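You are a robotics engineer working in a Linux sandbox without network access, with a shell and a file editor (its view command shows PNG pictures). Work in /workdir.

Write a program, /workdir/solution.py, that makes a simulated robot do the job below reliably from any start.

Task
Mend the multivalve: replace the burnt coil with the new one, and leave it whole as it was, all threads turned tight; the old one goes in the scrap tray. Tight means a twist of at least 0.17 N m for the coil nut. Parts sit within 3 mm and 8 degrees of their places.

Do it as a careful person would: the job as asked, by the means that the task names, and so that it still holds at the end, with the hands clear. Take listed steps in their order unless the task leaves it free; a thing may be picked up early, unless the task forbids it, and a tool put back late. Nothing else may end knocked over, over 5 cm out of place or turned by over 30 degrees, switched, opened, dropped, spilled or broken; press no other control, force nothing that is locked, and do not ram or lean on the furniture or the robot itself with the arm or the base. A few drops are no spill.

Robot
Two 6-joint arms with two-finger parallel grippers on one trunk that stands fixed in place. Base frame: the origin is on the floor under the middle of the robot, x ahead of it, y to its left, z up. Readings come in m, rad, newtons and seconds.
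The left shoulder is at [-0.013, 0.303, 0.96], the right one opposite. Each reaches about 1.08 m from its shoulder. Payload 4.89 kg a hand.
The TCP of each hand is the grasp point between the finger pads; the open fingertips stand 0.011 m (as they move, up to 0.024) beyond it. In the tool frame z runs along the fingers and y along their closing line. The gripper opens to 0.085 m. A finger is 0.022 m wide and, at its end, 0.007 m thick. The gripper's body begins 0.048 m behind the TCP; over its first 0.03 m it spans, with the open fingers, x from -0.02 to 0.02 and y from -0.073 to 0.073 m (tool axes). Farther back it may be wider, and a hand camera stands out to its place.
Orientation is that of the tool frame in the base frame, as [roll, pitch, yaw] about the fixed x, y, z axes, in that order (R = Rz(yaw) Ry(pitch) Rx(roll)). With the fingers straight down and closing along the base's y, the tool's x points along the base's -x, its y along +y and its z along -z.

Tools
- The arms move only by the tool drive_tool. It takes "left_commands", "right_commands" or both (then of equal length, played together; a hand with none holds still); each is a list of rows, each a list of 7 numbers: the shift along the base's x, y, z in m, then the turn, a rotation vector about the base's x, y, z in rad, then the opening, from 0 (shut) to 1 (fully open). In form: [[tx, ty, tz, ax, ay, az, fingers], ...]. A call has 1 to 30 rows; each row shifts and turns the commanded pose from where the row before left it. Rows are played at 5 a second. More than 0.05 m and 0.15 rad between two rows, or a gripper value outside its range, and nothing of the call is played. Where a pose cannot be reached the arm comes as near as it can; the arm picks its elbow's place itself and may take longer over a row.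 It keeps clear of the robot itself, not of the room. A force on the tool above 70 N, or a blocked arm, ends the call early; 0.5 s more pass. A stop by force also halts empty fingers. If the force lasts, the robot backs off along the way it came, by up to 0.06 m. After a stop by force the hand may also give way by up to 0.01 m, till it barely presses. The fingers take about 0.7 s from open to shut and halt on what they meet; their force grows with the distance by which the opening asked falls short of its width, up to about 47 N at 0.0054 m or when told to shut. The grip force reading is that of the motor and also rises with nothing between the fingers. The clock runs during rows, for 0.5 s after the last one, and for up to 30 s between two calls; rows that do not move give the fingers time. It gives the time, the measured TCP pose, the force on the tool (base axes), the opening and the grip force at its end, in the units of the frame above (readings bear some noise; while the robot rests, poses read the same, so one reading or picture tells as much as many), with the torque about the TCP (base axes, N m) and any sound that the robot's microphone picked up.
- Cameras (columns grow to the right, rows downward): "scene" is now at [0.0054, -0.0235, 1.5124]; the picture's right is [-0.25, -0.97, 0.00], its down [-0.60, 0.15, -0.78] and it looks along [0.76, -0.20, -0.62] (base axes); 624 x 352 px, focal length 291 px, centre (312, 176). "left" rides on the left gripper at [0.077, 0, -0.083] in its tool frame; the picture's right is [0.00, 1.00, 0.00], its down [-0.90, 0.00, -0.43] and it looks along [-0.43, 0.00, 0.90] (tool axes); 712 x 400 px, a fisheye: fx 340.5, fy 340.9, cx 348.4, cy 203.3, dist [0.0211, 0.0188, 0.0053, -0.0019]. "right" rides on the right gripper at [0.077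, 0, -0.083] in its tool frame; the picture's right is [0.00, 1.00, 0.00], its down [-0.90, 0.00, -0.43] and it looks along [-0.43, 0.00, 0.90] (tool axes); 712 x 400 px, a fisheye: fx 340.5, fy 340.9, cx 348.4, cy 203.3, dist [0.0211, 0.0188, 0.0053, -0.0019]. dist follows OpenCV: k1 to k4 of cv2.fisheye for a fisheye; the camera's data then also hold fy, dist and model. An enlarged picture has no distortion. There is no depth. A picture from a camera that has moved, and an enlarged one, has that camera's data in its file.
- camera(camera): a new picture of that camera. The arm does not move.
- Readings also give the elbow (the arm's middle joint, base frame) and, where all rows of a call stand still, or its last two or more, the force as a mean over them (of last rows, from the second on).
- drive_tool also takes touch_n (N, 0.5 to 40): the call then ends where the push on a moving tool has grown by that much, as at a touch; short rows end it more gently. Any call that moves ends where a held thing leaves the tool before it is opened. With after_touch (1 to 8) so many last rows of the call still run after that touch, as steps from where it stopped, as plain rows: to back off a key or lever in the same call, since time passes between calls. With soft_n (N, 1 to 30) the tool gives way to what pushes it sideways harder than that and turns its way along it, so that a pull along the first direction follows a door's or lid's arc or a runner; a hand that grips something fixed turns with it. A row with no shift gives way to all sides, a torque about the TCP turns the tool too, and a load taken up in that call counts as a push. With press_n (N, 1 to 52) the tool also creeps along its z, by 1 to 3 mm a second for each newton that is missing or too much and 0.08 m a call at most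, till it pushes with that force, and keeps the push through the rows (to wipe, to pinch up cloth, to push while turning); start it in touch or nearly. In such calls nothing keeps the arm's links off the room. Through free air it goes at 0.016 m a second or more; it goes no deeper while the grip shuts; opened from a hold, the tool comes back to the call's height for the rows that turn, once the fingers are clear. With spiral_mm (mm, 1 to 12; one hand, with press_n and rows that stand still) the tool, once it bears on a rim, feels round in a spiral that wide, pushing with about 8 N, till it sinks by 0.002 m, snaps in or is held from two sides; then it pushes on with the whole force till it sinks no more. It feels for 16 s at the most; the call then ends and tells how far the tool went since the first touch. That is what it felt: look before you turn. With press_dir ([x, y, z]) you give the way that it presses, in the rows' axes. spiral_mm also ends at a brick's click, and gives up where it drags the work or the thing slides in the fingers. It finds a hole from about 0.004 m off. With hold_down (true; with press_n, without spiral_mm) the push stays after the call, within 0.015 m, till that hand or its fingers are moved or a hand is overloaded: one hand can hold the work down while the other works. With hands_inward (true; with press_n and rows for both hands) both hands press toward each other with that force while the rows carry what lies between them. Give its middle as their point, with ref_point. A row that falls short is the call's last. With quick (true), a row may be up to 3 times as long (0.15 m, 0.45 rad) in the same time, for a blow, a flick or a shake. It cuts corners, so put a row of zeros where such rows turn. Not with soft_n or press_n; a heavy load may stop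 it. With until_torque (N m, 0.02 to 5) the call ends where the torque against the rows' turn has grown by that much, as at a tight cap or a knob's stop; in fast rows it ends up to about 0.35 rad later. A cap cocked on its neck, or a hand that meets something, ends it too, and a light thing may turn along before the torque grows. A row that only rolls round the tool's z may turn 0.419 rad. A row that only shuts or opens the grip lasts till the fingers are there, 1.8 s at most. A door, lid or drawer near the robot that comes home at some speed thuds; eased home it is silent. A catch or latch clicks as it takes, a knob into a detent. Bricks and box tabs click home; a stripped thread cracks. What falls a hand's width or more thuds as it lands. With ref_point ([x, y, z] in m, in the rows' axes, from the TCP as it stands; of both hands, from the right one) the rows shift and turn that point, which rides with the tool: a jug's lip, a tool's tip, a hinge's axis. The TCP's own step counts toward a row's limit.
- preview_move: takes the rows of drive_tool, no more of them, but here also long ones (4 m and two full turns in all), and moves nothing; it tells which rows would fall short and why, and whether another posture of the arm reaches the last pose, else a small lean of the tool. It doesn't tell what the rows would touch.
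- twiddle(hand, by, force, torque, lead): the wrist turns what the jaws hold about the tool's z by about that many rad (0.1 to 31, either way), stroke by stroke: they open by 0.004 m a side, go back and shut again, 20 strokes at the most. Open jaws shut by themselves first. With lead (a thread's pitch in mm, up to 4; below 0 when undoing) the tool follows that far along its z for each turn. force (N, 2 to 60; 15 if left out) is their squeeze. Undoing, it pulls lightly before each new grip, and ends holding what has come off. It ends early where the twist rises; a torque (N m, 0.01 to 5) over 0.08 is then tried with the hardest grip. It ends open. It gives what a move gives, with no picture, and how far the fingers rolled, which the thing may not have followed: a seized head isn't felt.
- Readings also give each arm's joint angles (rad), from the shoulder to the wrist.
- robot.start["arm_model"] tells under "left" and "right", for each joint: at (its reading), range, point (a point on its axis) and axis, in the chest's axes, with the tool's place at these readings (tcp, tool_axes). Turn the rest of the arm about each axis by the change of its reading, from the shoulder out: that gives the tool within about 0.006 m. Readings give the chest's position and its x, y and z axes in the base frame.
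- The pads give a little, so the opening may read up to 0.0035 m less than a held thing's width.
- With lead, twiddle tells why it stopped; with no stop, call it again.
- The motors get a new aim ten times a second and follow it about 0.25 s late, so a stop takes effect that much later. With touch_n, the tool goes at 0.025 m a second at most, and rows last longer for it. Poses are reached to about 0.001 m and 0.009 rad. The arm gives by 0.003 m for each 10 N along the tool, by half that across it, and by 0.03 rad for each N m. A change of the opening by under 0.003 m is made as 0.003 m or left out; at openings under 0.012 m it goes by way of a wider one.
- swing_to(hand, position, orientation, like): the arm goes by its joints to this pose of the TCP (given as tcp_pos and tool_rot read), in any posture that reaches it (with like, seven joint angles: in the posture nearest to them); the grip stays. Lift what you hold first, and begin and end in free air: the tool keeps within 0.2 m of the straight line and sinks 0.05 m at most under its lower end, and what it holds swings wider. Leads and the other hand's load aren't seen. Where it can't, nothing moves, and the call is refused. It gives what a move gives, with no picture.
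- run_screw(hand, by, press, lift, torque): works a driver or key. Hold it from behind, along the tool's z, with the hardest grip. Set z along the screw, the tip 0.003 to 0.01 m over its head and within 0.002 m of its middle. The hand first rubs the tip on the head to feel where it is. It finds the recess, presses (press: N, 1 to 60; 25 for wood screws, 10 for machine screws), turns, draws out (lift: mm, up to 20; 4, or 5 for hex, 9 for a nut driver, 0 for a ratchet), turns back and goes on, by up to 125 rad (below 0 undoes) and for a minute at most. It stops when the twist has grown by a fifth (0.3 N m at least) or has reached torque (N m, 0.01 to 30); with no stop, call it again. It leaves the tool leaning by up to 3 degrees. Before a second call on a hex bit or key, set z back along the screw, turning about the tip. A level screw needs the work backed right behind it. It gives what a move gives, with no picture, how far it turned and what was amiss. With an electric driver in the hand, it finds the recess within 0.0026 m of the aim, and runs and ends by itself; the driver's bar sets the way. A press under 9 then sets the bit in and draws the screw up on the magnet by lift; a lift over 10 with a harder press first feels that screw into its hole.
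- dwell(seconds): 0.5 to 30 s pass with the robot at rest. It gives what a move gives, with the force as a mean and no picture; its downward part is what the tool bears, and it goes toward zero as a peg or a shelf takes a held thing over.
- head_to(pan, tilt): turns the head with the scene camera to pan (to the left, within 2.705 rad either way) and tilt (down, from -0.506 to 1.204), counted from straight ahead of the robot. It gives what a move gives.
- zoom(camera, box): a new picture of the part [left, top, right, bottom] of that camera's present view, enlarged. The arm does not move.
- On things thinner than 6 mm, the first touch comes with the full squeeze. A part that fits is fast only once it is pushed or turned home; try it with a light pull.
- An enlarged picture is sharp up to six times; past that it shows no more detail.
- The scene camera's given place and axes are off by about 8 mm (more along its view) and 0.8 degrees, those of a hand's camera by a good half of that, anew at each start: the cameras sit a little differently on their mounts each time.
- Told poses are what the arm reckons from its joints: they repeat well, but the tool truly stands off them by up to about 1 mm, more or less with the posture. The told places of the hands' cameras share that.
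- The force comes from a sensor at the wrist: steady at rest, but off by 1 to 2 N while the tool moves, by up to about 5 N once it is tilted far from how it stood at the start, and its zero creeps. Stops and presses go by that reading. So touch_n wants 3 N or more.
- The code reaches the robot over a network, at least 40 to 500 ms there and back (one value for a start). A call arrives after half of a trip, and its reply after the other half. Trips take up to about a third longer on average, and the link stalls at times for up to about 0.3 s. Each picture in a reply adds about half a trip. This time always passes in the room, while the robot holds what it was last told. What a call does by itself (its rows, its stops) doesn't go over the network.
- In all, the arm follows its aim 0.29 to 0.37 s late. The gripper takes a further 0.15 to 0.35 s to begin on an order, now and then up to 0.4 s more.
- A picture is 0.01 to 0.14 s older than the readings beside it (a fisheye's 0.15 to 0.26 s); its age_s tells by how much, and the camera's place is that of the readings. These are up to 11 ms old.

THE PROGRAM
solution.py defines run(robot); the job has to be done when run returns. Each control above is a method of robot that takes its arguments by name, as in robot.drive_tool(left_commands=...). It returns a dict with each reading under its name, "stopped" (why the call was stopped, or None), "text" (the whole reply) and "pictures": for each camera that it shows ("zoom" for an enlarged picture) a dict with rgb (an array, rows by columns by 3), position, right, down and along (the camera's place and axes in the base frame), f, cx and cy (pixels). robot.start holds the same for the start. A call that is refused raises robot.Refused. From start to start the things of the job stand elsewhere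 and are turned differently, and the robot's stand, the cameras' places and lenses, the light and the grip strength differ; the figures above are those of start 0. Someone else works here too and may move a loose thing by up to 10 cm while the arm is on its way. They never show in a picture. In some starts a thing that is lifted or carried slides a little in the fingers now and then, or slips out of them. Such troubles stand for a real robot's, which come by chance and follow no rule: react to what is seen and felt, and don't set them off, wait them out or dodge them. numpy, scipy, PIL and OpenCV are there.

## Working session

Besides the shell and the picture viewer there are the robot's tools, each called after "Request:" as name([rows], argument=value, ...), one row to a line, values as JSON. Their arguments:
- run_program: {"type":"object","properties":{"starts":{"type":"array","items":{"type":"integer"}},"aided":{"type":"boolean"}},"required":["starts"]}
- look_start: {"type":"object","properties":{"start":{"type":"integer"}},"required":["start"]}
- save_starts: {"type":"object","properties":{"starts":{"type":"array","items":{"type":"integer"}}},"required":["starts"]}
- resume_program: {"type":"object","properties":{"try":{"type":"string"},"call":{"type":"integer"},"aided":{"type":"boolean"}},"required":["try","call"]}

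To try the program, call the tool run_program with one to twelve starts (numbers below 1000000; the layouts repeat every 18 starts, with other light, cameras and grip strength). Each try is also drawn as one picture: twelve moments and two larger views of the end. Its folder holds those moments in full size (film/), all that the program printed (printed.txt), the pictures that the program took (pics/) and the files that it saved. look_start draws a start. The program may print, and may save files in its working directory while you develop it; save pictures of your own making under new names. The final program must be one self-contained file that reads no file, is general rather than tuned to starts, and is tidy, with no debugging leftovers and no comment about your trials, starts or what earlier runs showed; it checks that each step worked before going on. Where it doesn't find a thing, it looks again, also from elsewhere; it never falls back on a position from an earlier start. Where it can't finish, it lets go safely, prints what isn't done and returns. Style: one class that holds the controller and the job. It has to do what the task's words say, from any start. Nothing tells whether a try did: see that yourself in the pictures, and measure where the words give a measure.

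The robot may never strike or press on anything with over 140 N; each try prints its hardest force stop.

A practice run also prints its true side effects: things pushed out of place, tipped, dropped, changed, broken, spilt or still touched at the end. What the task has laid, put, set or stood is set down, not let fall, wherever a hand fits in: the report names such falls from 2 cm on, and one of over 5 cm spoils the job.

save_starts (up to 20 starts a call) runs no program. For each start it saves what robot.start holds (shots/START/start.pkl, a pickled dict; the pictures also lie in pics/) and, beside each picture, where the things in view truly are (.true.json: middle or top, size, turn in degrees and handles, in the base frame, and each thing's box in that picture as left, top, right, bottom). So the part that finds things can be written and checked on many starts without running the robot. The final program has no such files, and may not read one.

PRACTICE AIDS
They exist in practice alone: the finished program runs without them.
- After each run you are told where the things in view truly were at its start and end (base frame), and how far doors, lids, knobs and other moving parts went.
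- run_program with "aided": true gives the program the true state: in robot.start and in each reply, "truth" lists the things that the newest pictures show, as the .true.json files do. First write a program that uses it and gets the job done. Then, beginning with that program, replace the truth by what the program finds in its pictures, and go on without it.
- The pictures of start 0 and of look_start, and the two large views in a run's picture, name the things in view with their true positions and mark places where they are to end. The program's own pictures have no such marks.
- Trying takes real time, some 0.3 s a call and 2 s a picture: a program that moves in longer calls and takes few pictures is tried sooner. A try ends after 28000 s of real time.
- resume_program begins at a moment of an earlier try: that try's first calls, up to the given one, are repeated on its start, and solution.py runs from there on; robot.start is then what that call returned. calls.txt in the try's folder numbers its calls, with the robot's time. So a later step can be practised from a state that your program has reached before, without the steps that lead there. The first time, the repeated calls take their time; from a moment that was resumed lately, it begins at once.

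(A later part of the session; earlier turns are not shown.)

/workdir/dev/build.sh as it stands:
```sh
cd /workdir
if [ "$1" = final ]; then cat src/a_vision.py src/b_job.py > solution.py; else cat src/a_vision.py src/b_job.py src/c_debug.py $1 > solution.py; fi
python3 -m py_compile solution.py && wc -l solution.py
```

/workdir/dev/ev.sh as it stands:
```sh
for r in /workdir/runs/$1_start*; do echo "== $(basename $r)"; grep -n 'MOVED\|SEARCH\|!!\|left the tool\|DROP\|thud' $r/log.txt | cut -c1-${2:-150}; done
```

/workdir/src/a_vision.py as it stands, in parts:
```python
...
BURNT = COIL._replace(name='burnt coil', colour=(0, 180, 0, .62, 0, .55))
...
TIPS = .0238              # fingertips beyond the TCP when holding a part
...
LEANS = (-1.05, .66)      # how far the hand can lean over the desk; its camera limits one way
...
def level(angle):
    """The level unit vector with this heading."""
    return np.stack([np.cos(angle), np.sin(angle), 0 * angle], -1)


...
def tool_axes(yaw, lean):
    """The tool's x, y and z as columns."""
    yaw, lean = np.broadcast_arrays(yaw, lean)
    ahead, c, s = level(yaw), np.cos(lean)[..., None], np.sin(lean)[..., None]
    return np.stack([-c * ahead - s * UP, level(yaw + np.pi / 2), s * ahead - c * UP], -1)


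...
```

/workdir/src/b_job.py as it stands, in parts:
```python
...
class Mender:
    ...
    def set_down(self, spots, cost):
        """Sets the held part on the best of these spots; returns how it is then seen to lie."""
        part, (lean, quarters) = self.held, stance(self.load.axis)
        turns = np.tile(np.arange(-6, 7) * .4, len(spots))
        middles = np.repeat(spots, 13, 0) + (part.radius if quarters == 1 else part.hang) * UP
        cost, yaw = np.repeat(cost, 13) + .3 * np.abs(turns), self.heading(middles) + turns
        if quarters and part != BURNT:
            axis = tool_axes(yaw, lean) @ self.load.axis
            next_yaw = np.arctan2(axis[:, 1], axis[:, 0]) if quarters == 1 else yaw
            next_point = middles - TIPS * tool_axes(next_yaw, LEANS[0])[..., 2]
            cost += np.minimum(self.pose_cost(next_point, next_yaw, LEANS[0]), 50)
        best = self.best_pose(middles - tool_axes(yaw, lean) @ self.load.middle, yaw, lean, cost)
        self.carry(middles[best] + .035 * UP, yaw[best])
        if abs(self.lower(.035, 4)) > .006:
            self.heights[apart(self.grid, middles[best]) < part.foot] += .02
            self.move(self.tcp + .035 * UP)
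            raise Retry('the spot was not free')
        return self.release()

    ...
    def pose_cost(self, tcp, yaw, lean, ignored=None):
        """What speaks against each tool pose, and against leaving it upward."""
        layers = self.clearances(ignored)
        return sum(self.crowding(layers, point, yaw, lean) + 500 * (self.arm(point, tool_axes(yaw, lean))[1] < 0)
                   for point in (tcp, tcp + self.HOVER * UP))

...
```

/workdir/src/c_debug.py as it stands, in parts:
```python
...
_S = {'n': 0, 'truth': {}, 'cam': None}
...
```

Request:
run_program(starts=[52,41,0,3,4,2], aided=true)

```text
start 52: the program crashed; ended at 363 s after 190 calls; force stops 0; side effects: none; picture: runs/026_start52/film.png
truly, at the start (base frame, m): coil middle [0.921, 0.105, 0.782], turned 49.0 degrees; sealing collar middle [0.83, 0.306, 0.87], turned -40.0 degrees; housing lid middle [0.843, 0.295, 0.87], turned -40.0 degrees; burnt coil middle [0.83, 0.306, 0.85], turned -40.0 degrees; scrap top [0.755, 0.486, 0.771], turned -37.0 degrees; back turn key middle [0.477, 0.524, 0.794], slid to -0.0 (shut 0.0, open 0.003); next turn key middle [0.512, 0.494, 0.794], slid to -0.0 (shut 0.0, open 0.003); turn call box middle [0.498, 0.506, 0.779], turned -40.0 degrees; oil filter box middle [0.506, 0.734, 0.817], turned -46.0 degrees; bulb kit box middle [0.612, 0.658, 0.802], turned -35.0 degrees; coin middle [0.358, 0.613, 0.773], turned -130.0 degrees; coin middle [0.369, 0.64, 0.773], turned -130.0 degrees; coin dish middle [0.345, 0.634, 0.777], turned -130.0 degrees; coin middle [0.329, 0.615, 0.773], turned -130.0 degrees; duster middle [0.658, 0.347, 0.779], its own corners [[0.646, 0.412, 0.77], [0.637, 0.406, 0.776], [0.618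, 0.406, 0.777], [0.643, 0.412, 0.788]], 29% lying open; till cash key middle [0.712, 0.752, 0.82], slid to -0.0 (shut 0.0, open 0.003)
truly, at the end (base frame, m): coil middle [0.921, 0.105, 0.782], turned 49.0 degrees; sealing collar middle [0.783, 0.16, 0.772], turned -50.0 degrees; coil nut middle [0.738, 0.205, 0.773], turned -120.0 degrees; housing lid middle [0.904, 0.446, 0.807], turned -30.0 degrees; burnt coil middle [0.758, 0.49, 0.786], turned -24.0 degrees; scrap top [0.755, 0.486, 0.771], turned -37.0 degrees; scrap tray middle [0.755, 0.486, 0.78], turned -37.0 degrees; duster middle [0.658, 0.347, 0.779], its own corners [[0.646, 0.412, 0.77], [0.637, 0.406, 0.776], [0.618, 0.406, 0.777], [0.643, 0.412, 0.788]], 29% lying open; multivalve middle [0.843, 0.295, 0.824], turned -40.0 degrees; bulb kit box middle [0.612, 0.658, 0.802], turned -35.0 degrees; till cash key middle [0.712, 0.752, 0.82], slid to -0.0 (shut 0.0, open 0.003); next turn key middle [0.512, 0.494, 0.794], slid to -0.0 (shut 0.0, open 0.003); turn call box middle [0.498, 0.506, 0.779], turned -40.0 degrees; till total key middle [0.743, 0.789, 0.82], slid to -0.0 (shut 0.0, open 0.003); back turn key middle [0.477, 0.524, 0.794], slid to -0.0 (shut 0.0, open 0.003); leaflet middle [1.101, 0.549, 0.9], turned -43.0 degrees
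truly, parts that move: back turn key slides from 0 (shut) to 3 (open) mm: -0 at the start, -0 to -0 on the way, -0 at the end; next turn key slides from 0 (shut) to 3 (open) mm: -0 at the start, -0 to -0 on the way, -0 at the end; till cash key slides from 0 (shut) to 3 (open) mm: -0 at the start, -0 to -0 on the way, -0 at the end; till total key slides from 0 (shut) to 3 (open) mm: -0 at the start, -0 to -0 on the way, -0 at the end; till void key slides from 0 (shut) to 3 (open) mm: -0 at the start, -0 to -0 on the way, -0 at the end
Traceback (most recent call last):
  File "solution.py", line 1295, in run
    Mender(_Spy2(robot)).run()
    ~~~~~~~~~~~~~~~~~~~~~~~~^^
  File "solution.py", line 425, in run
    self.attempt(*steps[0])
    ~~~~~~~~~~~~^^^^^^^^^^^
  File "solution.py", line 440, in attempt
    return step()
  File "solution.py", line 416, in <lambda>
    ('fit the new coil', lambda: self.fit(COIL)),
                                 ~~~~~~~~^^^^^^
  File "solution.py", line 1305, in _fit1
    P = _S['all']['desk printer']; y = np.radians(P['yaw']); A = np.stack([level(y), level(y + np.pi / 2)], 1)
        ~~~~~~~~~^^^^^^^^^^^^^^^^
KeyError: 'desk printer'

start 41: the program ran to its end; ended at 922 s after 474 calls; force stops 0; side effects: none; picture: runs/026_start41/film.png
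truly, at the start (base frame, m): coil middle [0.85, 0.163, 0.784], turned 40.0 degrees; sealing collar middle [0.753, 0.386, 0.872], turned -48.0 degrees; coil nut middle [0.753, 0.386, 0.884], turned 99.0 degrees; housing lid middle [0.765, 0.373, 0.871], turned -48.0 degrees; burnt coil middle [0.753, 0.386, 0.852], turned -48.0 degrees; scrap top [0.705, 0.575, 0.773], turned -45.0 degrees; next turn key middle [0.465, 0.617, 0.796], slid to -0.0 (shut 0.0, open 0.003); back turn key middle [0.434, 0.652, 0.796], slid to -0.0 (shut 0.0, open 0.003); turn call box middle [0.453, 0.631, 0.781], turned -48.0 degrees; duster middle [0.588, 0.45, 0.781], its own corners [[0.586, 0.517, 0.772], [0.576, 0.512, 0.778], [0.557, 0.515, 0.779], [0.582, 0.517, 0.79]], 29% lying open; coin middle [0.329, 0.757, 0.774], turned -138.0 degrees; coin middle [0.3, 0.763, 0.774], turned -138.0 degrees; coin middle [0.344, 0.782, 0.774], turned -138.0 degrees; bulb kit box middle [0.587, 0.765, 0.814], turned -135.0 degrees; coin dish middle [0.319, 0.78, 0.778], turned -138.0 degrees
truly, at the end (base frame, m): coil middle [0.753, 0.386, 0.852], turned -48.0 degrees; sealing collar middle [0.753, 0.386, 0.872], turned -50.0 degrees; coil nut middle [0.753, 0.386, 0.882], turned 78.0 degrees; housing lid middle [0.765, 0.373, 0.871], turned -47.0 degrees; burnt coil middle [0.703, 0.573, 0.788], turned -31.0 degrees; scrap top [0.705, 0.575, 0.773], turned -45.0 degrees; scrap tray middle [0.705, 0.575, 0.782], turned -45.0 degrees; bulb kit box middle [0.587, 0.765, 0.814], turned -135.0 degrees; duster middle [0.588, 0.45, 0.781], its own corners [[0.586, 0.517, 0.772], [0.576, 0.512, 0.778], [0.557, 0.515, 0.779], [0.582, 0.517, 0.79]], 29% lying open; multivalve middle [0.765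, 0.373, 0.826], turned -48.0 degrees; till cash key middle [0.699, 0.844, 0.822], slid to -0.0 (shut 0.0, open 0.003); leaflet middle [1.005, 0.682, 0.902], turned -47.0 degrees; next turn key middle [0.465, 0.617, 0.796], slid to -0.0 (shut 0.0, open 0.003); till total key middle [0.735, 0.876, 0.822], slid to -0.0 (shut 0.0, open 0.003); turn call box middle [0.453, 0.631, 0.781], turned -48.0 degrees; back turn key middle [0.434, 0.652, 0.796], slid to -0.0 (shut 0.0, open 0.003)
truly, parts that move: next turn key slides from 0 (shut) to 3 (open) mm: -0 at the start, -0 to -0 on the way, -0 at the end; back turn key slides from 0 (shut) to 3 (open) mm: -0 at the start, -0 to -0 on the way, -0 at the end; till cash key slides from 0 (shut) to 3 (open) mm: -0 at the start, -0 to -0 on the way, -0 at the end; till total key slides from 0 (shut) to 3 (open) mm: -0 at the start, -0 to -0 on the way, -0 at the end; till void key slides from 0 (shut) to 3 (open) mm: -0 at the start, -0 to -0 on the way, -0 at the end
The multivalve is mended.

start 0: the program ran to its end; ended at 848 s after 440 calls; force stops 0; side effects: none; picture: runs/026_start0/film.png
truly, at the start (base frame, m): coil middle [0.827, -0.485, 0.777], turned -51.0 degrees; housing lid middle [0.81, -0.322, 0.864], turned -87.0 degrees; burnt coil middle [0.809, -0.305, 0.845], turned -87.0 degrees; scrap top [0.89, -0.127, 0.766], turned -84.0 degrees
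truly, at the end (base frame, m): coil middle [0.81, -0.305, 0.845], turned -88.0 degrees; sealing collar middle [0.81, -0.305, 0.865], turned -87.0 degrees; coil nut middle [0.81, -0.305, 0.875], turned 95.0 degrees; housing lid middle [0.81, -0.322, 0.864], turned -87.0 degrees; burnt coil middle [0.889, -0.132, 0.781], turned -75.0 degrees; scrap top [0.89, -0.127, 0.766], turned -84.0 degrees; scrap tray middle [0.89, -0.127, 0.775], turned -84.0 degrees; duster middle [0.721, -0.152, 0.774], its own corners [[0.76, -0.098, 0.765], [0.75, -0.095, 0.771], [0.737, -0.082, 0.772], [0.758, -0.096, 0.783]], 29% lying open; multivalve middle [0.81, -0.322, 0.819], turned -87.0 degrees; next turn key middle [0.729, 0.056, 0.789], slid to -0.0 (shut 0.0, open 0.003); bulb kit box middle [0.917, 0.095, 0.797], turned -82.0 degrees; turn call box middle [0.728, 0.074, 0.774], turned -87.0 degrees; back turn key middle [0.726, 0.102, 0.789], slid to -0.0 (shut 0.0, open 0.003); till cash key middle [1.054, 0.087, 0.815], slid to -0.0 (shut 0.0, open 0.003); leaflet middle [1.172, -0.306, 0.895], turned -88.0 degrees; till total key middle [1.102, 0.089, 0.815], slid to -0.0 (shut 0.0, open 0.003)
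truly, parts that move: next turn key slides from 0 (shut) to 3 (open) mm: -0 at the start, -0 to -0 on the way, -0 at the end; back turn key slides from 0 (shut) to 3 (open) mm: -0 at the start, -0 to -0 on the way, -0 at the end; till cash key slides from 0 (shut) to 3 (open) mm: -0 at the start, -0 to -0 on the way, -0 at the end; till total key slides from 0 (shut) to 3 (open) mm: -0 at the start, -0 to -0 on the way, -0 at the end; till void key slides from 0 (shut) to 3 (open) mm: -0 at the start, -0 to -0 on the way, -0 at the end
The multivalve is mended.

start 3: the program ran to its end; ended at 809 s after 467 calls; force stops 0; side effects: none; picture: runs/026_start3/film.png
truly, at the start (base frame, m): coil middle [0.945, -0.419, 0.784], turned 60.0 degrees; sealing collar middle [0.81, -0.289, 0.872], turned -84.0 degrees; coil nut middle [0.81, -0.289, 0.883], turned 98.0 degrees; housing lid middle [0.811, -0.306, 0.872], turned -84.0 degrees; burnt coil middle [0.81, -0.289, 0.852], turned -84.0 degrees; scrap top [0.88, -0.107, 0.773], turned -81.0 degrees; next turn key middle [0.709, 0.067, 0.796], slid to -0.0 (shut 0.0, open 0.003); back turn key middle [0.704, 0.113, 0.796], slid to -0.0 (shut 0.0, open 0.003); turn call box middle [0.707, 0.085, 0.781], turned -84.0 degrees; duster middle [0.713, -0.141, 0.781], its own corners [[0.749, -0.086, 0.772], [0.738, -0.083, 0.778], [0.725, -0.071, 0.779], [0.746, -0.083, 0.79]], 29% lying open
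truly, at the end (base frame, m): coil middle [0.902, -0.441, 0.784], turned 97.0 degrees; sealing collar middle [0.676, -0.276, 0.774], turned -82.0 degrees; coil nut middle [0.931, -0.231, 0.775], turned -119.0 degrees; housing lid middle [0.737, -0.501, 0.809], turned -100.0 degrees; burnt coil middle [0.877, -0.112, 0.788], turned -71.0 degrees; scrap top [0.88, -0.107, 0.773], turned -81.0 degrees; quotation sheet middle [0.938, -0.714, 1.002], its own corners [[1.009, -0.547, 1.001], [0.804, -0.592, 1.002], [0.868, -0.882, 1.002], [1.073, -0.837, 1.002]], 100% lying open; multivalve middle [0.811, -0.306, 0.826], turned -84.0 degrees; delivery note middle [1.154, -0.624, 1.002], its own corners [[1.215, -0.539, 1.002], [1.069, -0.564, 1.002], [1.094, -0.71, 1.002], [1.24, -0.685, 1.002]], 100% lying open; pen middle [0.935, -0.793, 1.006], turned -139.0 degrees; leaflet middle [1.166, -0.235, 0.902], turned -94.0 degrees; desk printer middle [1.05, -0.772, 0.885], turned -84.0 degrees
truly, parts that move: next turn key slides from 0 (shut) to 3 (open) mm: -0 at the start, -0 to -0 on the way, -0 at the end; back turn key slides from 0 (shut) to 3 (open) mm: -0 at the start, -0 to -0 on the way, -0 at the end; till cash key slides from 0 (shut) to 3 (open) mm: -0 at the start, -0 to -0 on the way, -0 at the end; till total key slides from 0 (shut) to 3 (open) mm: -0 at the start, -0 to -0 on the way, -0 at the end; till void key slides from 0 (shut) to 3 (open) mm: -0 at the start, -0 to -0 on the way, -0 at the end
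Trying again to fit the new coil: it has tilted in the fingers
Trying again to fit the new coil: it has tilted in the fingers
Trying again to fit the new coil: it has tilted in the fingers
Trying again to fit the new coil: it has tilted in the fingers
Trying again to fit the new coil: it has tilted in the fingers
Trying again to fit the new coil: it has tilted in the fingers
Trying again to fit the new coil: it has tilted in the fingers
Trying again to fit the new coil: it has tilted in the fingers
Stopped: could not fit the new coil. Not done: fit the new coil; turn the new coil the same way; fit the collar; start the nut on its thread; tighten the nut; press the lid on; see that the burnt coil is still in the tray

start 4: the program ran to its end; ended at 428 s after 207 calls; force stops 0; side effects: none; picture: runs/026_start4/film.png
truly, at the start (base frame, m): coil middle [1.044, 0.145, 0.766], turned 101.0 degrees; sealing collar middle [0.805, 0.268, 0.853], turned -46.0 degrees; coil nut middle [0.805, 0.268, 0.865], turned 93.0 degrees; housing lid middle [0.816, 0.256, 0.853], turned -46.0 degrees; burnt coil middle [0.805, 0.268, 0.834], turned -46.0 degrees; scrap top [0.75, 0.455, 0.755], turned -43.0 degrees; next turn key middle [0.508, 0.49, 0.778], slid to -0.0 (shut 0.0, open 0.003); back turn key middle [0.476, 0.523, 0.778], slid to -0.0 (shut 0.0, open 0.003); turn call box middle [0.496, 0.503, 0.763], turned -46.0 degrees; coin middle [0.368, 0.625, 0.756], turned -136.0 degrees; bulb kit box middle [0.626, 0.642, 0.786], turned -41.0 degrees; duster middle [0.638, 0.327, 0.762], its own corners [[0.633, 0.393, 0.754], [0.623, 0.388, 0.759], [0.605, 0.39, 0.76], [0.629, 0.393, 0.772]], 29% lying open; coin middle [0.382, 0.65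, 0.756], turned -136.0 degrees; coin middle [0.339, 0.63, 0.756], turned -136.0 degrees; oil filter box middle [0.529, 0.728, 0.801], turned -52.0 degrees; coin dish middle [0.357, 0.647, 0.76], turned -136.0 degrees
truly, at the end (base frame, m): coil middle [1.117, 0.195, 0.766], turned 100.0 degrees; sealing collar middle [0.681, 0.211, 0.755], turned -52.0 degrees; coil nut middle [0.892, 0.121, 0.757], turned -79.0 degrees; housing lid middle [0.922, 0.406, 0.791], turned -35.0 degrees; burnt coil middle [0.752, 0.458, 0.77], turned -30.0 degrees; scrap top [0.75, 0.455, 0.755], turned -43.0 degrees; multivalve middle [0.816, 0.256, 0.808], turned -46.0 degrees; quotation sheet middle [1.165, 0.009, 0.983], its own corners [[1.119, 0.185, 0.982], [0.984, 0.024, 0.983], [1.211, -0.167, 0.983], [1.346, -0.007, 0.983]], 100% lying open; duster middle [0.638, 0.327, 0.762], its own corners [[0.633, 0.393, 0.754], [0.623, 0.388, 0.759], [0.605, 0.39, 0.76], [0.629, 0.393, 0.772]], 29% lying open; scrap tray middle [0.75, 0.455, 0.763], turned -43.0 degrees; leaflet middle [1.096, 0.502, 0.883], turned -61.0 degrees; delivery note middle [1.282, 0.211, 0.983], its own corners [[1.279, 0.316, 0.983], [1.178, 0.208, 0.983], [1.286, 0.107, 0.983], [1.387, 0.215, 0.983]], 100% lying open
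truly, parts that move: next turn key slides from 0 (shut) to 3 (open) mm: -0 at the start, -0 to -0 on the way, -0 at the end; back turn key slides from 0 (shut) to 3 (open) mm: -0 at the start, -0 to -0 on the way, -0 at the end; till cash key slides from 0 (shut) to 3 (open) mm: -0 at the start, -0 to -0 on the way, -0 at the end; till total key slides from 0 (shut) to 3 (open) mm: -0 at the start, -0 to -0 on the way, -0 at the end; till void key slides from 0 (shut) to 3 (open) mm: -0 at the start, -0 to -0 on the way, -0 at the end; till no sale key slides from 0 (shut) to 3 (open) mm: -0 at the start, -0 to -0 on the way, -0 at the end
Stopped: the place is out of reach. Not done: fit the new coil; turn the new coil the same way; fit the collar; start the nut on its thread; tighten the nut; press the lid on; see that the burnt coil is still in the tray

start 2: the program crashed; ended at 462 s after 219 calls; force stops 0; side effects: none; picture: runs/026_start2/film.png
truly, at the start (base frame, m): coil middle [1.018, 0.132, 0.771], turned 167.0 degrees; sealing collar middle [0.864, 0.213, 0.858], turned -51.0 degrees; coil nut middle [0.864, 0.213, 0.869], turned -51.0 degrees; housing lid middle [0.874, 0.2, 0.858], turned -51.0 degrees; burnt coil middle [0.864, 0.213, 0.839], turned -51.0 degrees; scrap top [0.823, 0.404, 0.76], turned -48.0 degrees; next turn key middle [0.585, 0.457, 0.783], slid to -0.0 (shut 0.0, open 0.003); back turn key middle [0.556, 0.493, 0.783], slid to -0.0 (shut 0.0, open 0.003); turn call box middle [0.574, 0.471, 0.768], turned -51.0 degrees
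truly, at the end (base frame, m): coil middle [1.018, 0.132, 0.771], turned 167.0 degrees; sealing collar middle [0.815, 0.065, 0.76], turned -60.0 degrees; coil nut middle [0.739, 0.171, 0.762], turned 0.0 degrees; housing lid middle [0.95, 0.351, 0.796], turned -40.0 degrees; burnt coil middle [0.827, 0.406, 0.775], turned -173.0 degrees; scrap top [0.823, 0.404, 0.76], turned -48.0 degrees; scrap tray middle [0.823, 0.404, 0.768], turned -48.0 degrees; duster middle [0.702, 0.285, 0.767], its own corners [[0.702, 0.351, 0.759], [0.692, 0.347, 0.764], [0.674, 0.351, 0.765], [0.698, 0.352, 0.777]], 29% lying open; multivalve middle [0.874, 0.2, 0.813], turned -51.0 degrees; bulb kit box middle [0.714, 0.6, 0.791], turned -46.0 degrees; till cash key middle [0.829, 0.674, 0.809], slid to -0.0 (shut 0.0, open 0.003); next turn key middle [0.585, 0.457, 0.783], slid to -0.0 (shut 0.0, open 0.003); turn call box middle [0.574, 0.471, 0.768], turned -51.0 degrees; till total key middle [0.866, 0.704, 0.809], slid to -0.0 (shut 0.0, open 0.003); back turn key middle [0.556, 0.493, 0.783], slid to -0.0 (shut 0.0, open 0.003); leaflet middle [1.188, 0.398, 0.888], turned -54.0 degrees
truly, parts that move: next turn key slides from 0 (shut) to 3 (open) mm: -0 at the start, -0 to -0 on the way, -0 at the end; back turn key slides from 0 (shut) to 3 (open) mm: -0 at the start, -0 to -0 on the way, -0 at the end; till cash key slides from 0 (shut) to 3 (open) mm: -0 at the start, -0 to -0 on the way, -0 at the end; till total key slides from 0 (shut) to 3 (open) mm: -0 at the start, -0 to -0 on the way, -0 at the end; till void key slides from 0 (shut) to 3 (open) mm: -0 at the start, -0 to -0 on the way, -0 at the end
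Traceback (most recent call last):
  File "solution.py", line 1295, in run
    Mender(_Spy2(robot)).run()
    ~~~~~~~~~~~~~~~~~~~~~~~~^^
  File "solution.py", line 425, in run
    self.attempt(*steps[0])
    ~~~~~~~~~~~~^^^^^^^^^^^
  File "solution.py", line 440, in attempt
    return step()
  File "solution.py", line 416, in <lambda>
    ('fit the new coil', lambda: self.fit(COIL)),
                                 ~~~~~~~~^^^^^^
  File "solution.py", line 1305, in _fit1
    P = _S['all']['desk printer']; y = np.radians(P['yaw']); A = np.stack([level(y), level(y + np.pi / 2)], 1)
        ~~~~~~~~~^^^^^^^^^^^^^^^^
KeyError: 'desk printer'
```

```bash
cd /workdir && sh dev/ev.sh 026 130 | head -50; sed -n '/^DROP-MOVE/,$p' runs/026_start4/log.txt | grep -v "^      [0-9]" | cut -c1-170 | head -50; grep mount runs/026_start52/log.txt
```

```text
== 026_start0
239:DROP-MOVE new coil from d=0.115 to d=0.050
272:DROP-MOVE done
282:SEARCH new coil t=421
377:DROP-MOVE collar from d=0.243 to d=0.126
403:DROP-MOVE nut from d=0.318 to d=0.202
514:  MOVED coin [0.71, 0.25, 0.768] -> [0.738, 0.26, 0.768] tilt 0
== 026_start2
== 026_start3
229:DROP-MOVE new coil from d=0.151 to d=0.060
263:DROP-MOVE done
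271:SEARCH new coil t=404
329:  !! fit Retry('it has tilted in the fingers')
366:  !! fit Retry('it has tilted in the fingers')
402:  !! fit Retry('it has tilted in the fingers')
437:  !! fit Retry('it has tilted in the fingers')
473:  !! fit Retry('it has tilted in the fingers')
508:  !! fit Retry('it has tilted in the fingers')
543:  !! fit Retry('it has tilted in the fingers')
583:  !! fit Retry('it has tilted in the fingers')
== 026_start4
224:DROP-MOVE new coil from d=0.043 to d=0.043
230:DROP-MOVE failed the arm met something on its way down
239:  MOVED coil [1.044, 0.145, 0.766] -> [1.117, 0.195, 0.766] tilt 0
241:SEARCH new coil t=392
256:  !! plan_grasp RuntimeError('the place is out of reach')
257:  !! fit RuntimeError('the place is out of reach')
== 026_start41
222:DROP-MOVE new coil from d=0.090 to d=0.049
229:  MOVED coil [0.85, 0.163, 0.784] -> [0.919, 0.166, 0.784] tilt 0
231:SEARCH new coil t=335
271:DROP-MOVE done
280:SEARCH new coil t=439
381:DROP-MOVE collar from d=0.134 to d=0.049
392:  !! grasp Retry('the hand met something above the collar')
393:DROP-MOVE failed the hand met something above the collar
420:DROP-MOVE nut from d=0.320 to d=0.272
== 026_start52
DROP-MOVE new coil from d=0.043 to d=0.043
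PLAN_GRASP new coil t=357
  yaw-heading -0.39 lean 0.39
DROP-MOVE failed the arm met something on its way down
FIT new coil t=374
PLAN_GRASP new coil t=374
  yaw-heading -0.79 lean 0.59
  MOVED coil [1.044, 0.145, 0.766] -> [1.117, 0.195, 0.766] tilt 0
    see#40 new coil 0.12 [1035.6 151.0 765.4] d [-6.7 7.0 0.4] ax [0.340 -0.357 0.870] ERR [-81.4 -44.0 -0.6] tilt 0 yaw 100.0 0.7s
SEARCH new coil t=392
    wide#41
    see#42 new coil 0.06 [1019.7 -245.0 773.1] d [-18.6 11.0 8.1] ax [-0.821 0.317 -0.476] ERR [-97.3 -440.0 7.1] tilt 0 yaw 100.0 0.6s
    see#43 new coil 0.06 [896.9 -105.0 774.8] d [-23.4 21.0 9.8] ax [-0.243 0.959 0.148] ERR [-220.1 -300.0 8.8] tilt 0 yaw 100.0 0.6s
    see#44 new coil 0.62 [1116.7 195.8 766.1] d [0.4 -0.2 1.1] ax [-0.000 -0.001 1.000] ERR [-0.3 0.8 0.1] tilt 0 yaw 100.0 0.6s
    see#45 new coil 0.60 [1116.3 195.8 766.2] d [-0.4 -0.0 0.2] ax [-0.001 -0.001 1.000] ERR [-0.7 0.8 0.2] tilt 0 yaw 100.0 0.5s
PLAN_GRASP new coil t=422
  !! plan_grasp RuntimeError('the place is out of reach')
  !! fit RuntimeError('the place is out of reach')
WITHDRAW  t=422
  mount [9.1 1.3 -9.2 2.5 0.9 2.7] knob [843.5 295.6 894.0]
  mount [9.0 1.3 -15.9 2.3 0.8 2.8] knob [843.5 295.6 900.7]
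```

```bash
cd /workdir && sed -n '/^DROP-MOVE/,$p' runs/026_start3/log.txt | grep -v "^      [0-9S]" | cut -c1-150 | head -64
```

```text
DROP-MOVE new coil from d=0.151 to d=0.060
PLAN_GRASP new coil t=336
  yaw-heading -0.59 lean 0.49
    see#41 new coil 0.60 [945.2 -418.9 783.2] d [1.7 1.0 0.3] ax [0.002 -0.003 1.000] ERR [0.2 0.1 -0.8] tilt 0 yaw 60.0 0.6s
GRASP new coil t=351
    see#42 new coil 0.47 [906.0 -515.7 826.4] d [-0.2 -0.2 0.8] ax [-0.011 0.008 1.000] ERR [0.0 0.3 -0.6] tilt 1 yaw 47.0 0.5s
LOWER  t=374
  short 1.0
RELEASE  t=379
    see#43 new coil 0.62 [907.4 -516.3 783.6] d [0.4 -0.0 0.0] ax [-0.000 -0.003 1.000] ERR [0.4 -0.3 -0.4] tilt 0 yaw 47.0 0.6s
WITHDRAW  t=382
DROP-MOVE done
FIT new coil t=387
PLAN_GRASP new coil t=387
  yaw-heading 0.00 lean 0.49
    see#44 new coil 0.04 [948.6 -403.6 791.8] d [5.1 16.3 8.9] ax [0.023 -0.060 0.998] ERR [41.6 112.4 7.8] tilt 0 yaw 47.0 0.6s
SEARCH new coil t=404
    wide#45
    see#46 new coil 0.61 [907.0 -515.5 783.4] d [-0.5 2.4 0.5] ax [0.004 -0.006 1.000] ERR [-0.0 0.5 -0.6] tilt 0 yaw 47.0 0.6s
    see#47 new coil 0.58 [907.5 -516.3 783.3] d [0.5 -0.8 -0.1] ax [0.000 -0.000 1.000] ERR [0.5 -0.3 -0.7] tilt 0 yaw 47.0 0.5s
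PLAN_GRASP new coil t=422
  yaw-heading -0.79 lean 0.59
    see#48 new coil 0.57 [907.1 -516.3 783.5] d [-0.4 -0.0 0.1] ax [0.002 -0.002 1.000] ERR [0.1 -0.3 -0.5] tilt 0 yaw 47.0 0.6s
GRASP new coil t=429
PARK new coil t=440
    see#49 new coil 0.47 [906.8 -516.4 808.9] d [-0.3 0.3 0.3] ax [-0.001 -0.004 1.000] ERR [-0.2 0.6 -1.1] tilt 0 yaw 47.0 0.6s
    see#50 new coil 0.44 [917.4 -440.9 825.5] d [0.6 -0.1 -0.3] ax [-0.005 -0.003 1.000] ERR [-0.6 0.1 -1.5] tilt 0 yaw 97.0 0.6s
LOWER  t=450
  short 0.0
RELEASE  t=454
    see#51 new coil 0.55 [916.4 -440.5 783.2] d [0.4 0.1 -0.0] ax [0.004 -0.002 1.000] ERR [0.4 -0.5 -0.8] tilt 0 yaw 97.0 0.5s
PLAN_GRASP new coil t=458
  yaw-heading 0.00 lean 0.39
    see#52 new coil 0.58 [916.5 -440.5 783.1] d [0.1 0.0 -0.1] ax [0.003 -0.005 1.000] ERR [0.5 -0.5 -0.9] tilt 0 yaw 97.0 0.7s
GRASP new coil t=464
    see#53 new coil 0.48 [809.2 -288.8 919.1] d [-0.6 -0.2 0.3] ax [0.001 0.001 1.000] ERR [0.2 0.2 -0.9] tilt 0 yaw 108.0 0.6s
  !! fit Retry('it has tilted in the fingers')
FIT new coil t=482
    see#54 new coil 0.46 [809.6 -288.8 911.4] d [0.1 0.2 0.1] ax [0.001 0.001 1.000] ERR [0.6 0.2 -1.6] tilt 0 yaw 108.0 0.6s
PARK new coil t=482
    see#55 new coil 0.47 [809.6 -288.8 911.4] d [0.0 -0.0 -0.1] ax [-0.000 0.003 1.000] ERR [-0.4 0.2 -0.6] tilt 0 yaw 108.0 0.6s
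    see#56 new coil 0.47 [901.1 -440.8 826.5] d [0.1 -0.2 0.4] ax [-0.002 -0.004 1.000] ERR [0.1 0.2 -1.5] tilt 0 yaw 98.0 0.6s
LOWER  t=493
  short 0.7
RELEASE  t=498
    see#57 new coil 0.57 [902.3 -440.4 783.1] d [0.1 0.8 -0.8] ax [0.004 -0.003 1.000] ERR [0.3 0.6 -0.9] tilt 0 yaw 98.0 0.7s
PLAN_GRASP new coil t=502
  yaw-heading 0.00 lean 0.29
    see#58 new coil 0.59 [902.1 -440.9 783.0] d [-0.2 -0.5 -0.0] ax [0.005 -0.003 1.000] ERR [0.1 0.1 -1.0] tilt 0 yaw 98.0 0.8s
GRASP new coil t=506
    see#59 new coil 0.46 [809.1 -289.0 919.2] d [-0.2 -0.4 0.2] ax [-0.001 0.001 1.000] ERR [0.1 0.0 -0.8] tilt 0 yaw 108.0 0.7s
  !! fit Retry('it has tilted in the fingers')
FIT new coil t=527
    see#60 new coil 0.46 [809.9 -288.5 910.6] d [-0.2 0.7 0.0] ax [-0.001 0.002 1.000] ERR [-0.1 0.5 -1.4] tilt 0 yaw 108.0 0.7s
PARK new coil t=527
    see#61 new coil 0.46 [810.0 -288.7 910.6] d [0.0 -0.1 -0.1] ax [-0.001 0.002 1.000] ERR [-0.0 0.3 -1.4] tilt 0 yaw 108.0 0.6s
    see#62 new coil 0.46 [901.0 -441.1 825.3] d [0.1 -0.3 -0.3] ax [0.004 0.001 1.000] ERR [-0.0 -0.1 -1.7] tilt 0 yaw 97.0 0.7s
LOWER  t=540
  short 0.1
RELEASE  t=546
    see#63 new coil 0.58 [900.9 -441.0 783.0] d [0.2 0.1 -0.2] ax [0.007 -0.002 1.000] ERR [-0.1 0.0 -1.0] tilt 0 yaw 98.0 0.7s
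PLAN_GRASP new coil t=549
  yaw-heading 0.00 lean 0.29
    see#64 new coil 0.58 [900.7 -441.2 782.9] d [-0.2 -0.2 -0.1] ax [0.005 -0.005 1.000] ERR [-0.3 -0.2 -1.1] tilt 0 yaw 98.0 0.7s
```

```bash
cd /workdir && python3 - <<'E'
p='src/b_job.py'; s=open(p).read()
def rep(a,b):
    global s
    assert s.count(a)==1,(a,s.count(a)); s=s.replace(a,b)
rep("""        if quarters and part != BURNT:
""","""        if (quarters or lean) and part != BURNT:
""")
rep("""            next_point = middles - TIPS * tool_axes(next_yaw, LEANS[0])[..., 2]
            cost += np.minimum(self.pose_cost(next_point, next_yaw, LEANS[0]), 50)
""","""            next_lean = LEANS[0] if quarters else 0
            next_point = middles - TIPS * tool_axes(next_yaw, next_lean)[..., 2]
            cost += np.minimum(self.pose_cost(next_point, next_yaw, next_lean), 50)
""")
open(p,'w').write(s)
p='dev/x_move.py'; s=open(p).read()
rep("P = _S['all']['desk printer']; y = np.radians(P['yaw']);","V = _S['all']['multivalve']; y = np.radians(V['yaw']); P = dict(centre=self.valve + .489 * level(y) + .186 * level(y + np.pi / 2), size=[.42, .4]);")
open(p,'w').write(s)
E
sh dev/build.sh dev/x_move.py
```

```text
1328 solution.py
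```

Request:
run_program(starts=[52,3,2,7,13], aided=true)

```text
start 52: the program ran to its end; ended at 884 s after 439 calls; force stops 0; side effects: none; picture: runs/027_start52/film.png
truly, at the start (base frame, m): coil middle [0.921, 0.105, 0.782], turned 49.0 degrees; sealing collar middle [0.83, 0.306, 0.87], turned -40.0 degrees; housing lid middle [0.843, 0.295, 0.87], turned -40.0 degrees; burnt coil middle [0.83, 0.306, 0.85], turned -40.0 degrees; scrap top [0.755, 0.486, 0.771], turned -37.0 degrees; back turn key middle [0.477, 0.524, 0.794], slid to -0.0 (shut 0.0, open 0.003); next turn key middle [0.512, 0.494, 0.794], slid to -0.0 (shut 0.0, open 0.003); turn call box middle [0.498, 0.506, 0.779], turned -40.0 degrees; oil filter box middle [0.506, 0.734, 0.817], turned -46.0 degrees; bulb kit box middle [0.612, 0.658, 0.802], turned -35.0 degrees; coin middle [0.358, 0.613, 0.773], turned -130.0 degrees; coin middle [0.369, 0.64, 0.773], turned -130.0 degrees; coin dish middle [0.345, 0.634, 0.777], turned -130.0 degrees; coin middle [0.329, 0.615, 0.773], turned -130.0 degrees; duster middle [0.658, 0.347, 0.779], its own corners [[0.646, 0.412, 0.77], [0.637, 0.406, 0.776], [0.618, 0.406, 0.777], [0.643, 0.412, 0.788]], 29% lying open; till cash key middle [0.712, 0.752, 0.82], slid to -0.0 (shut 0.0, open 0.003)
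truly, at the end (base frame, m): coil middle [0.831, 0.306, 0.85], turned -40.0 degrees; sealing collar middle [0.83, 0.306, 0.87], turned -40.0 degrees; coil nut middle [0.83, 0.306, 0.88], turned 21.0 degrees; housing lid middle [0.843, 0.295, 0.87], turned -40.0 degrees; burnt coil middle [0.758, 0.489, 0.786], turned -24.0 degrees; scrap top [0.755, 0.486, 0.771], turned -37.0 degrees; scrap tray middle [0.755, 0.486, 0.78], turned -37.0 degrees; duster middle [0.658, 0.347, 0.779], its own corners [[0.646, 0.412, 0.77], [0.637, 0.406, 0.776], [0.618, 0.406, 0.777], [0.643, 0.412, 0.788]], 29% lying open; multivalve middle [0.843, 0.295, 0.824], turned -40.0 degrees; bulb kit box middle [0.612, 0.658, 0.802], turned -35.0 degrees; till cash key middle [0.712, 0.752, 0.82], slid to -0.0 (shut 0.0, open 0.003); next turn key middle [0.512, 0.494, 0.794], slid to -0.0 (shut 0.0, open 0.003); till total key middle [0.743, 0.789, 0.82], slid to -0.0 (shut 0.0, open 0.003); turn call box middle [0.498, 0.506, 0.779], turned -40.0 degrees; leaflet middle [1.101, 0.549, 0.9], turned -43.0 degrees; back turn key middle [0.477, 0.524, 0.794], slid to -0.0 (shut 0.0, open 0.003)
truly, parts that move: back turn key slides from 0 (shut) to 3 (open) mm: -0 at the start, -0 to -0 on the way, -0 at the end; next turn key slides from 0 (shut) to 3 (open) mm: -0 at the start, -0 to -0 on the way, -0 at the end; till cash key slides from 0 (shut) to 3 (open) mm: -0 at the start, -0 to -0 on the way, -0 at the end; till total key slides from 0 (shut) to 3 (open) mm: -0 at the start, -0 to -0 on the way, -0 at the end; till void key slides from 0 (shut) to 3 (open) mm: -0 at the start, -0 to -0 on the way, -0 at the end
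The multivalve is mended.

start 3: the program ran to its end; ended at 911 s after 470 calls; force stops 0; side effects: none; picture: runs/027_start3/film.png
truly, at the start (base frame, m): coil middle [0.945, -0.419, 0.784], turned 60.0 degrees; sealing collar middle [0.81, -0.289, 0.872], turned -84.0 degrees; coil nut middle [0.81, -0.289, 0.883], turned 98.0 degrees; housing lid middle [0.811, -0.306, 0.872], turned -84.0 degrees; burnt coil middle [0.81, -0.289, 0.852], turned -84.0 degrees; scrap top [0.88, -0.107, 0.773], turned -81.0 degrees; next turn key middle [0.709, 0.067, 0.796], slid to -0.0 (shut 0.0, open 0.003); back turn key middle [0.704, 0.113, 0.796], slid to -0.0 (shut 0.0, open 0.003); turn call box middle [0.707, 0.085, 0.781], turned -84.0 degrees; duster middle [0.713, -0.141, 0.781], its own corners [[0.749, -0.086, 0.772], [0.738, -0.083, 0.778], [0.725, -0.071, 0.779], [0.746, -0.083, 0.79]], 29% lying open
truly, at the end (base frame, m): coil middle [0.81, -0.288, 0.852], turned -84.0 degrees; sealing collar middle [0.81, -0.288, 0.872], turned -88.0 degrees; coil nut middle [0.81, -0.289, 0.882], turned -1.0 degrees; housing lid middle [0.811, -0.306, 0.872], turned -83.0 degrees; burnt coil middle [0.878, -0.111, 0.788], turned -71.0 degrees; scrap top [0.88, -0.107, 0.773], turned -81.0 degrees; scrap tray middle [0.88, -0.107, 0.782], turned -81.0 degrees; duster middle [0.713, -0.141, 0.781], its own corners [[0.749, -0.086, 0.772], [0.738, -0.083, 0.778], [0.725, -0.071, 0.779], [0.746, -0.083, 0.79]], 29% lying open; multivalve middle [0.811, -0.306, 0.826], turned -84.0 degrees; next turn key middle [0.709, 0.067, 0.796], slid to -0.0 (shut 0.0, open 0.003); bulb kit box middle [0.895, 0.116, 0.804], turned -79.0 degrees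; turn call box middle [0.707, 0.085, 0.781], turned -84.0 degrees; back turn key middle [0.704, 0.113, 0.796], slid to -0.0 (shut 0.0, open 0.003); till cash key middle [1.031, 0.115, 0.822], slid to -0.0 (shut 0.0, open 0.003); leaflet middle [1.166, -0.235, 0.902], turned -94.0 degrees; till total key middle [1.079, 0.121, 0.822], slid to -0.0 (shut 0.0, open 0.003)
truly, parts that move: next turn key slides from 0 (shut) to 3 (open) mm: -0 at the start, -0 to -0 on the way, -0 at the end; back turn key slides from 0 (shut) to 3 (open) mm: -0 at the start, -0 to -0 on the way, -0 at the end; till cash key slides from 0 (shut) to 3 (open) mm: -0 at the start, -0 to -0 on the way, -0 at the end; till total key slides from 0 (shut) to 3 (open) mm: -0 at the start, -0 to -0 on the way, -0 at the end; till void key slides from 0 (shut) to 3 (open) mm: -0 at the start, -0 to -0 on the way, -0 at the end
The multivalve is mended.

start 2: the program ran to its end; ended at 440 s after 213 calls; force stops 0; side effects: none; picture: runs/027_start2/film.png
truly, at the start (base frame, m): coil middle [1.018, 0.132, 0.771], turned 167.0 degrees; sealing collar middle [0.864, 0.213, 0.858], turned -51.0 degrees; coil nut middle [0.864, 0.213, 0.869], turned -51.0 degrees; housing lid middle [0.874, 0.2, 0.858], turned -51.0 degrees; burnt coil middle [0.864, 0.213, 0.839], turned -51.0 degrees; scrap top [0.823, 0.404, 0.76], turned -48.0 degrees; next turn key middle [0.585, 0.457, 0.783], slid to -0.0 (shut 0.0, open 0.003); back turn key middle [0.556, 0.493, 0.783], slid to -0.0 (shut 0.0, open 0.003); turn call box middle [0.574, 0.471, 0.768], turned -51.0 degrees
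truly, at the end (base frame, m): coil middle [1.018, 0.132, 0.771], turned 167.0 degrees; sealing collar middle [0.814, 0.065, 0.76], turned -61.0 degrees; coil nut middle [0.738, 0.171, 0.762], turned 0.0 degrees; housing lid middle [0.949, 0.336, 0.796], turned 5.0 degrees; burnt coil middle [0.827, 0.407, 0.775], turned -36.0 degrees; scrap top [0.823, 0.404, 0.76], turned -48.0 degrees; scrap tray middle [0.823, 0.404, 0.768], turned -48.0 degrees; multivalve middle [0.874, 0.2, 0.813], turned -51.0 degrees; duster middle [0.702, 0.285, 0.767], its own corners [[0.702, 0.351, 0.759], [0.692, 0.347, 0.764], [0.674, 0.351, 0.765], [0.698, 0.352, 0.777]], 29% lying open; bulb kit box middle [0.714, 0.6, 0.791], turned -46.0 degrees; till cash key middle [0.829, 0.674, 0.809], slid to -0.0 (shut 0.0, open 0.003); next turn key middle [0.585, 0.457, 0.783], slid to -0.0 (shut 0.0, open 0.003); till total key middle [0.866, 0.704, 0.809], slid to -0.0 (shut 0.0, open 0.003); turn call box middle [0.574, 0.471, 0.768], turned -51.0 degrees; back turn key middle [0.556, 0.493, 0.783], slid to -0.0 (shut 0.0, open 0.003); leaflet middle [1.188, 0.398, 0.888], turned -54.0 degrees
truly, parts that move: next turn key slides from 0 (shut) to 3 (open) mm: -0 at the start, -0 to -0 on the way, -0 at the end; back turn key slides from 0 (shut) to 3 (open) mm: -0 at the start, -0 to -0 on the way, -0 at the end; till cash key slides from 0 (shut) to 3 (open) mm: -0 at the start, -0 to -0 on the way, -0 at the end; till total key slides from 0 (shut) to 3 (open) mm: -0 at the start, -0 to -0 on the way, -0 at the end; till void key slides from 0 (shut) to 3 (open) mm: -0 at the start, -0 to -0 on the way, -0 at the end
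Stopped: the place is out of reach. Not done: fit the new coil; turn the new coil the same way; fit the collar; start the nut on its thread; tighten the nut; press the lid on; see that the burnt coil is still in the tray

start 7: the program ran to its end; ended at 995 s after 453 calls; force stops 0; side effects: none; picture: runs/027_start7/film.png
truly, at the start (base frame, m): coil middle [0.78, -0.442, 0.772], turned -77.0 degrees; housing lid middle [0.812, -0.303, 0.859], turned -86.0 degrees; scrap top [0.888, -0.107, 0.761], turned -83.0 degrees; next turn key middle [0.725, 0.074, 0.784], slid to -0.0 (shut 0.0, open 0.003); back turn key middle [0.722, 0.12, 0.784], slid to -0.0 (shut 0.0, open 0.003); multivalve middle [0.812, -0.303, 0.814], turned -86.0 degrees; turn call box middle [0.724, 0.092, 0.769], turned -86.0 degrees; quotation sheet middle [0.92, -0.717, 0.989], its own corners [[0.998, -0.552, 0.988], [0.791, -0.588, 0.989], [0.842, -0.881, 0.989], [1.049, -0.845, 0.989]], 100% lying open
truly, at the end (base frame, m): coil middle [0.81, -0.286, 0.84], turned -86.0 degrees; sealing collar middle [0.81, -0.286, 0.859], turned -87.0 degrees; coil nut middle [0.81, -0.286, 0.87], turned 99.0 degrees; housing lid middle [0.812, -0.303, 0.859], turned -86.0 degrees; burnt coil middle [0.887, -0.111, 0.776], turned -97.0 degrees; scrap top [0.888, -0.107, 0.761], turned -83.0 degrees; scrap tray middle [0.888, -0.107, 0.769], turned -83.0 degrees; duster middle [0.72, -0.134, 0.768], its own corners [[0.759, -0.08, 0.76], [0.748, -0.077, 0.765], [0.735, -0.064, 0.766], [0.756, -0.078, 0.778]], 29% lying open; multivalve middle [0.812, -0.303, 0.814], turned -86.0 degrees; next turn key middle [0.725, 0.074, 0.784], slid to -0.0 (shut 0.0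, open 0.003); bulb kit box middle [0.913, 0.115, 0.792], turned -81.0 degrees; turn call box middle [0.724, 0.092, 0.769], turned -86.0 degrees; back turn key middle [0.722, 0.12, 0.784], slid to -0.0 (shut 0.0, open 0.003); till cash key middle [1.05, 0.108, 0.81], slid to -0.0 (shut 0.0, open 0.003); till total key middle [1.098, 0.112, 0.81], slid to -0.0 (shut 0.0, open 0.003)
truly, parts that move: next turn key slides from 0 (shut) to 3 (open) mm: -0 at the start, -0 to -0 on the way, -0 at the end; back turn key slides from 0 (shut) to 3 (open) mm: -0 at the start, -0 to -0 on the way, -0 at the end; till cash key slides from 0 (shut) to 3 (open) mm: -0 at the start, -0 to -0 on the way, -0 at the end; till total key slides from 0 (shut) to 3 (open) mm: -0 at the start, -0 to -0 on the way, -0 at the end; till void key slides from 0 (shut) to 3 (open) mm: -0 at the start, -0 to -0 on the way, -0 at the end
The multivalve is mended.

start 13: the program ran to its end; ended at 792 s after 398 calls; force stops 0; side effects: none; picture: runs/027_start13/film.png
truly, at the start (base frame, m): coil middle [0.927, -0.363, 0.767], turned -161.0 degrees; sealing collar middle [0.8, -0.299, 0.855], turned -87.0 degrees; coil nut middle [0.8, -0.299, 0.867], turned 54.0 degrees; housing lid middle [0.801, -0.316, 0.854], turned -87.0 degrees; burnt coil middle [0.8, -0.299, 0.835], turned -87.0 degrees; scrap top [0.88, -0.121, 0.756], turned -84.0 degrees; next turn key middle [0.719, 0.062, 0.779], slid to -0.0 (shut 0.0, open 0.003); back turn key middle [0.716, 0.108, 0.779], slid to -0.0 (shut 0.0, open 0.003)
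truly, at the end (base frame, m): coil middle [0.799, -0.298, 0.835], turned -85.0 degrees; sealing collar middle [0.8, -0.299, 0.855], turned -88.0 degrees; coil nut middle [0.799, -0.299, 0.865], turned 23.0 degrees; housing lid middle [0.8, -0.316, 0.854], turned -87.0 degrees; burnt coil middle [0.878, -0.126, 0.771], turned -74.0 degrees; scrap top [0.88, -0.121, 0.756], turned -84.0 degrees; scrap tray middle [0.88, -0.121, 0.765], turned -84.0 degrees; duster middle [0.711, -0.146, 0.764], its own corners [[0.75, -0.092, 0.755], [0.74, -0.09, 0.761], [0.727, -0.076, 0.761], [0.748, -0.09, 0.773]], 29% lying open; multivalve middle [0.8, -0.316, 0.809], turned -87.0 degrees; bulb kit box middle [0.907, 0.101, 0.797], turned -174.0 degrees; next turn key middle [0.719, 0.062, 0.779], slid to -0.0 (shut 0.0, open 0.003); turn call box middle [0.718, 0.08, 0.764], turned -87.0 degrees; back turn key middle [0.716, 0.108, 0.779], slid to -0.0 (shut 0.0, open 0.003); till cash key middle [1.043, 0.093, 0.805], slid to -0.0 (shut 0.0, open 0.003); till total key middle [1.091, 0.095, 0.805], slid to -0.0 (shut 0.0, open 0.003); leaflet middle [1.186, -0.284, 0.885], turned -79.0 degrees
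truly, parts that move: next turn key slides from 0 (shut) to 3 (open) mm: -0 at the start, -0 to -0 on the way, -0 at the end; back turn key slides from 0 (shut) to 3 (open) mm: -0 at the start, -0 to -0 on the way, -0 at the end; till cash key slides from 0 (shut) to 3 (open) mm: -0 at the start, -0 to -0 on the way, -0 at the end; till total key slides from 0 (shut) to 3 (open) mm: -0 at the start, -0 to -0 on the way, -0 at the end
The multivalve is mended.
```

```bash
cd /workdir && sh dev/ev.sh 027 130 | head -50; sed -n '/^DROP-MOVE/,$p' runs/027_start2/log.txt | cut -c1-170 | head -12; grep -h "yaw-heading" runs/02[567]_start*/log.txt | sort | uniq -c | sort -rn | head -20
```

```text
== 027_start13
226:DROP-MOVE new coil from d=0.224 to d=0.107
289:DROP-MOVE collar from d=0.237 to d=0.188
318:DROP-MOVE nut from d=0.352 to d=0.234
325:  MOVED coil nut [0.665, -0.271, 0.758] -> [0.662, -0.366, 0.758] tilt 0
327:SEARCH nut t=489
== 027_start2
255:DROP-MOVE new coil from d=0.137 to d=0.052
257:  !! plan_grasp RuntimeError('the place is out of reach')
== 027_start3
233:DROP-MOVE new coil from d=0.152 to d=0.058
262:DROP-MOVE done
271:SEARCH new coil t=407
384:DROP-MOVE collar from d=0.344 to d=0.228
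391:  MOVED sealing collar [0.677, -0.276, 0.774] -> [0.641, -0.313, 0.774] tilt 0
393:SEARCH collar t=608
432:DROP-MOVE nut from d=0.341 to d=0.222
== 027_start52
232:DROP-MOVE new coil from d=0.129 to d=0.056
266:DROP-MOVE done
275:SEARCH new coil t=431
365:DROP-MOVE collar from d=0.271 to d=0.153
393:DROP-MOVE nut from d=0.326 to d=0.210
== 027_start7
239:DROP-MOVE new coil from d=0.144 to d=0.054
274:DROP-MOVE done
283:SEARCH new coil t=490
386:DROP-MOVE collar from d=0.361 to d=0.244
413:DROP-MOVE nut from d=0.299 to d=0.180
DROP-MOVE new coil from d=0.137 to d=0.052
PLAN_GRASP new coil t=434
  !! plan_grasp RuntimeError('the place is out of reach')
WITHDRAW  t=434
      437.8 n5 [0.0 0.0 30.0] at [836.3 407.5 986.2] [0.154 -0.003] F [-0.2 -1.0 0.0] Mz -0.03 w 43.5 g 0 
      439.8 n5 [0.0 0.0 93.7] at [836.6 407.7 1079.6] [0.154 0.000] F [0.0 -0.6 -0.1] Mz 0.00 w 43.5 g 0 
    153   yaw-heading 0.00 lean 0.00
      8   yaw-heading 0.00 lean 0.29
      5   yaw-heading -0.20 lean 0.00
      4   yaw-heading -0.39 lean 0.10
      3   yaw-heading 0.00 lean 0.39
      3   yaw-heading -0.39 lean 0.00
      2   yaw-heading 1.96 lean -0.79
      2   yaw-heading 0.39 lean 0.00
      2   yaw-heading 0.00 lean 0.49
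      2   yaw-heading 0.00 lean 0.10
      2   yaw-heading -0.79 lean 0.59
      2   yaw-heading -0.79 lean 0.39
      2   yaw-heading -0.79 lean 0.20
      1   yaw-heading 2.41 lean 0.59
      1   yaw-heading 1.77 lean -0.49
      1   yaw-heading 1.57 lean -0.79
      1   yaw-heading 0.00 lean 0.59
      1   yaw-heading -0.98 lean 0.29
      1   yaw-heading -0.98 lean 0.10
      1   yaw-heading -0.79 lean 0.49
```

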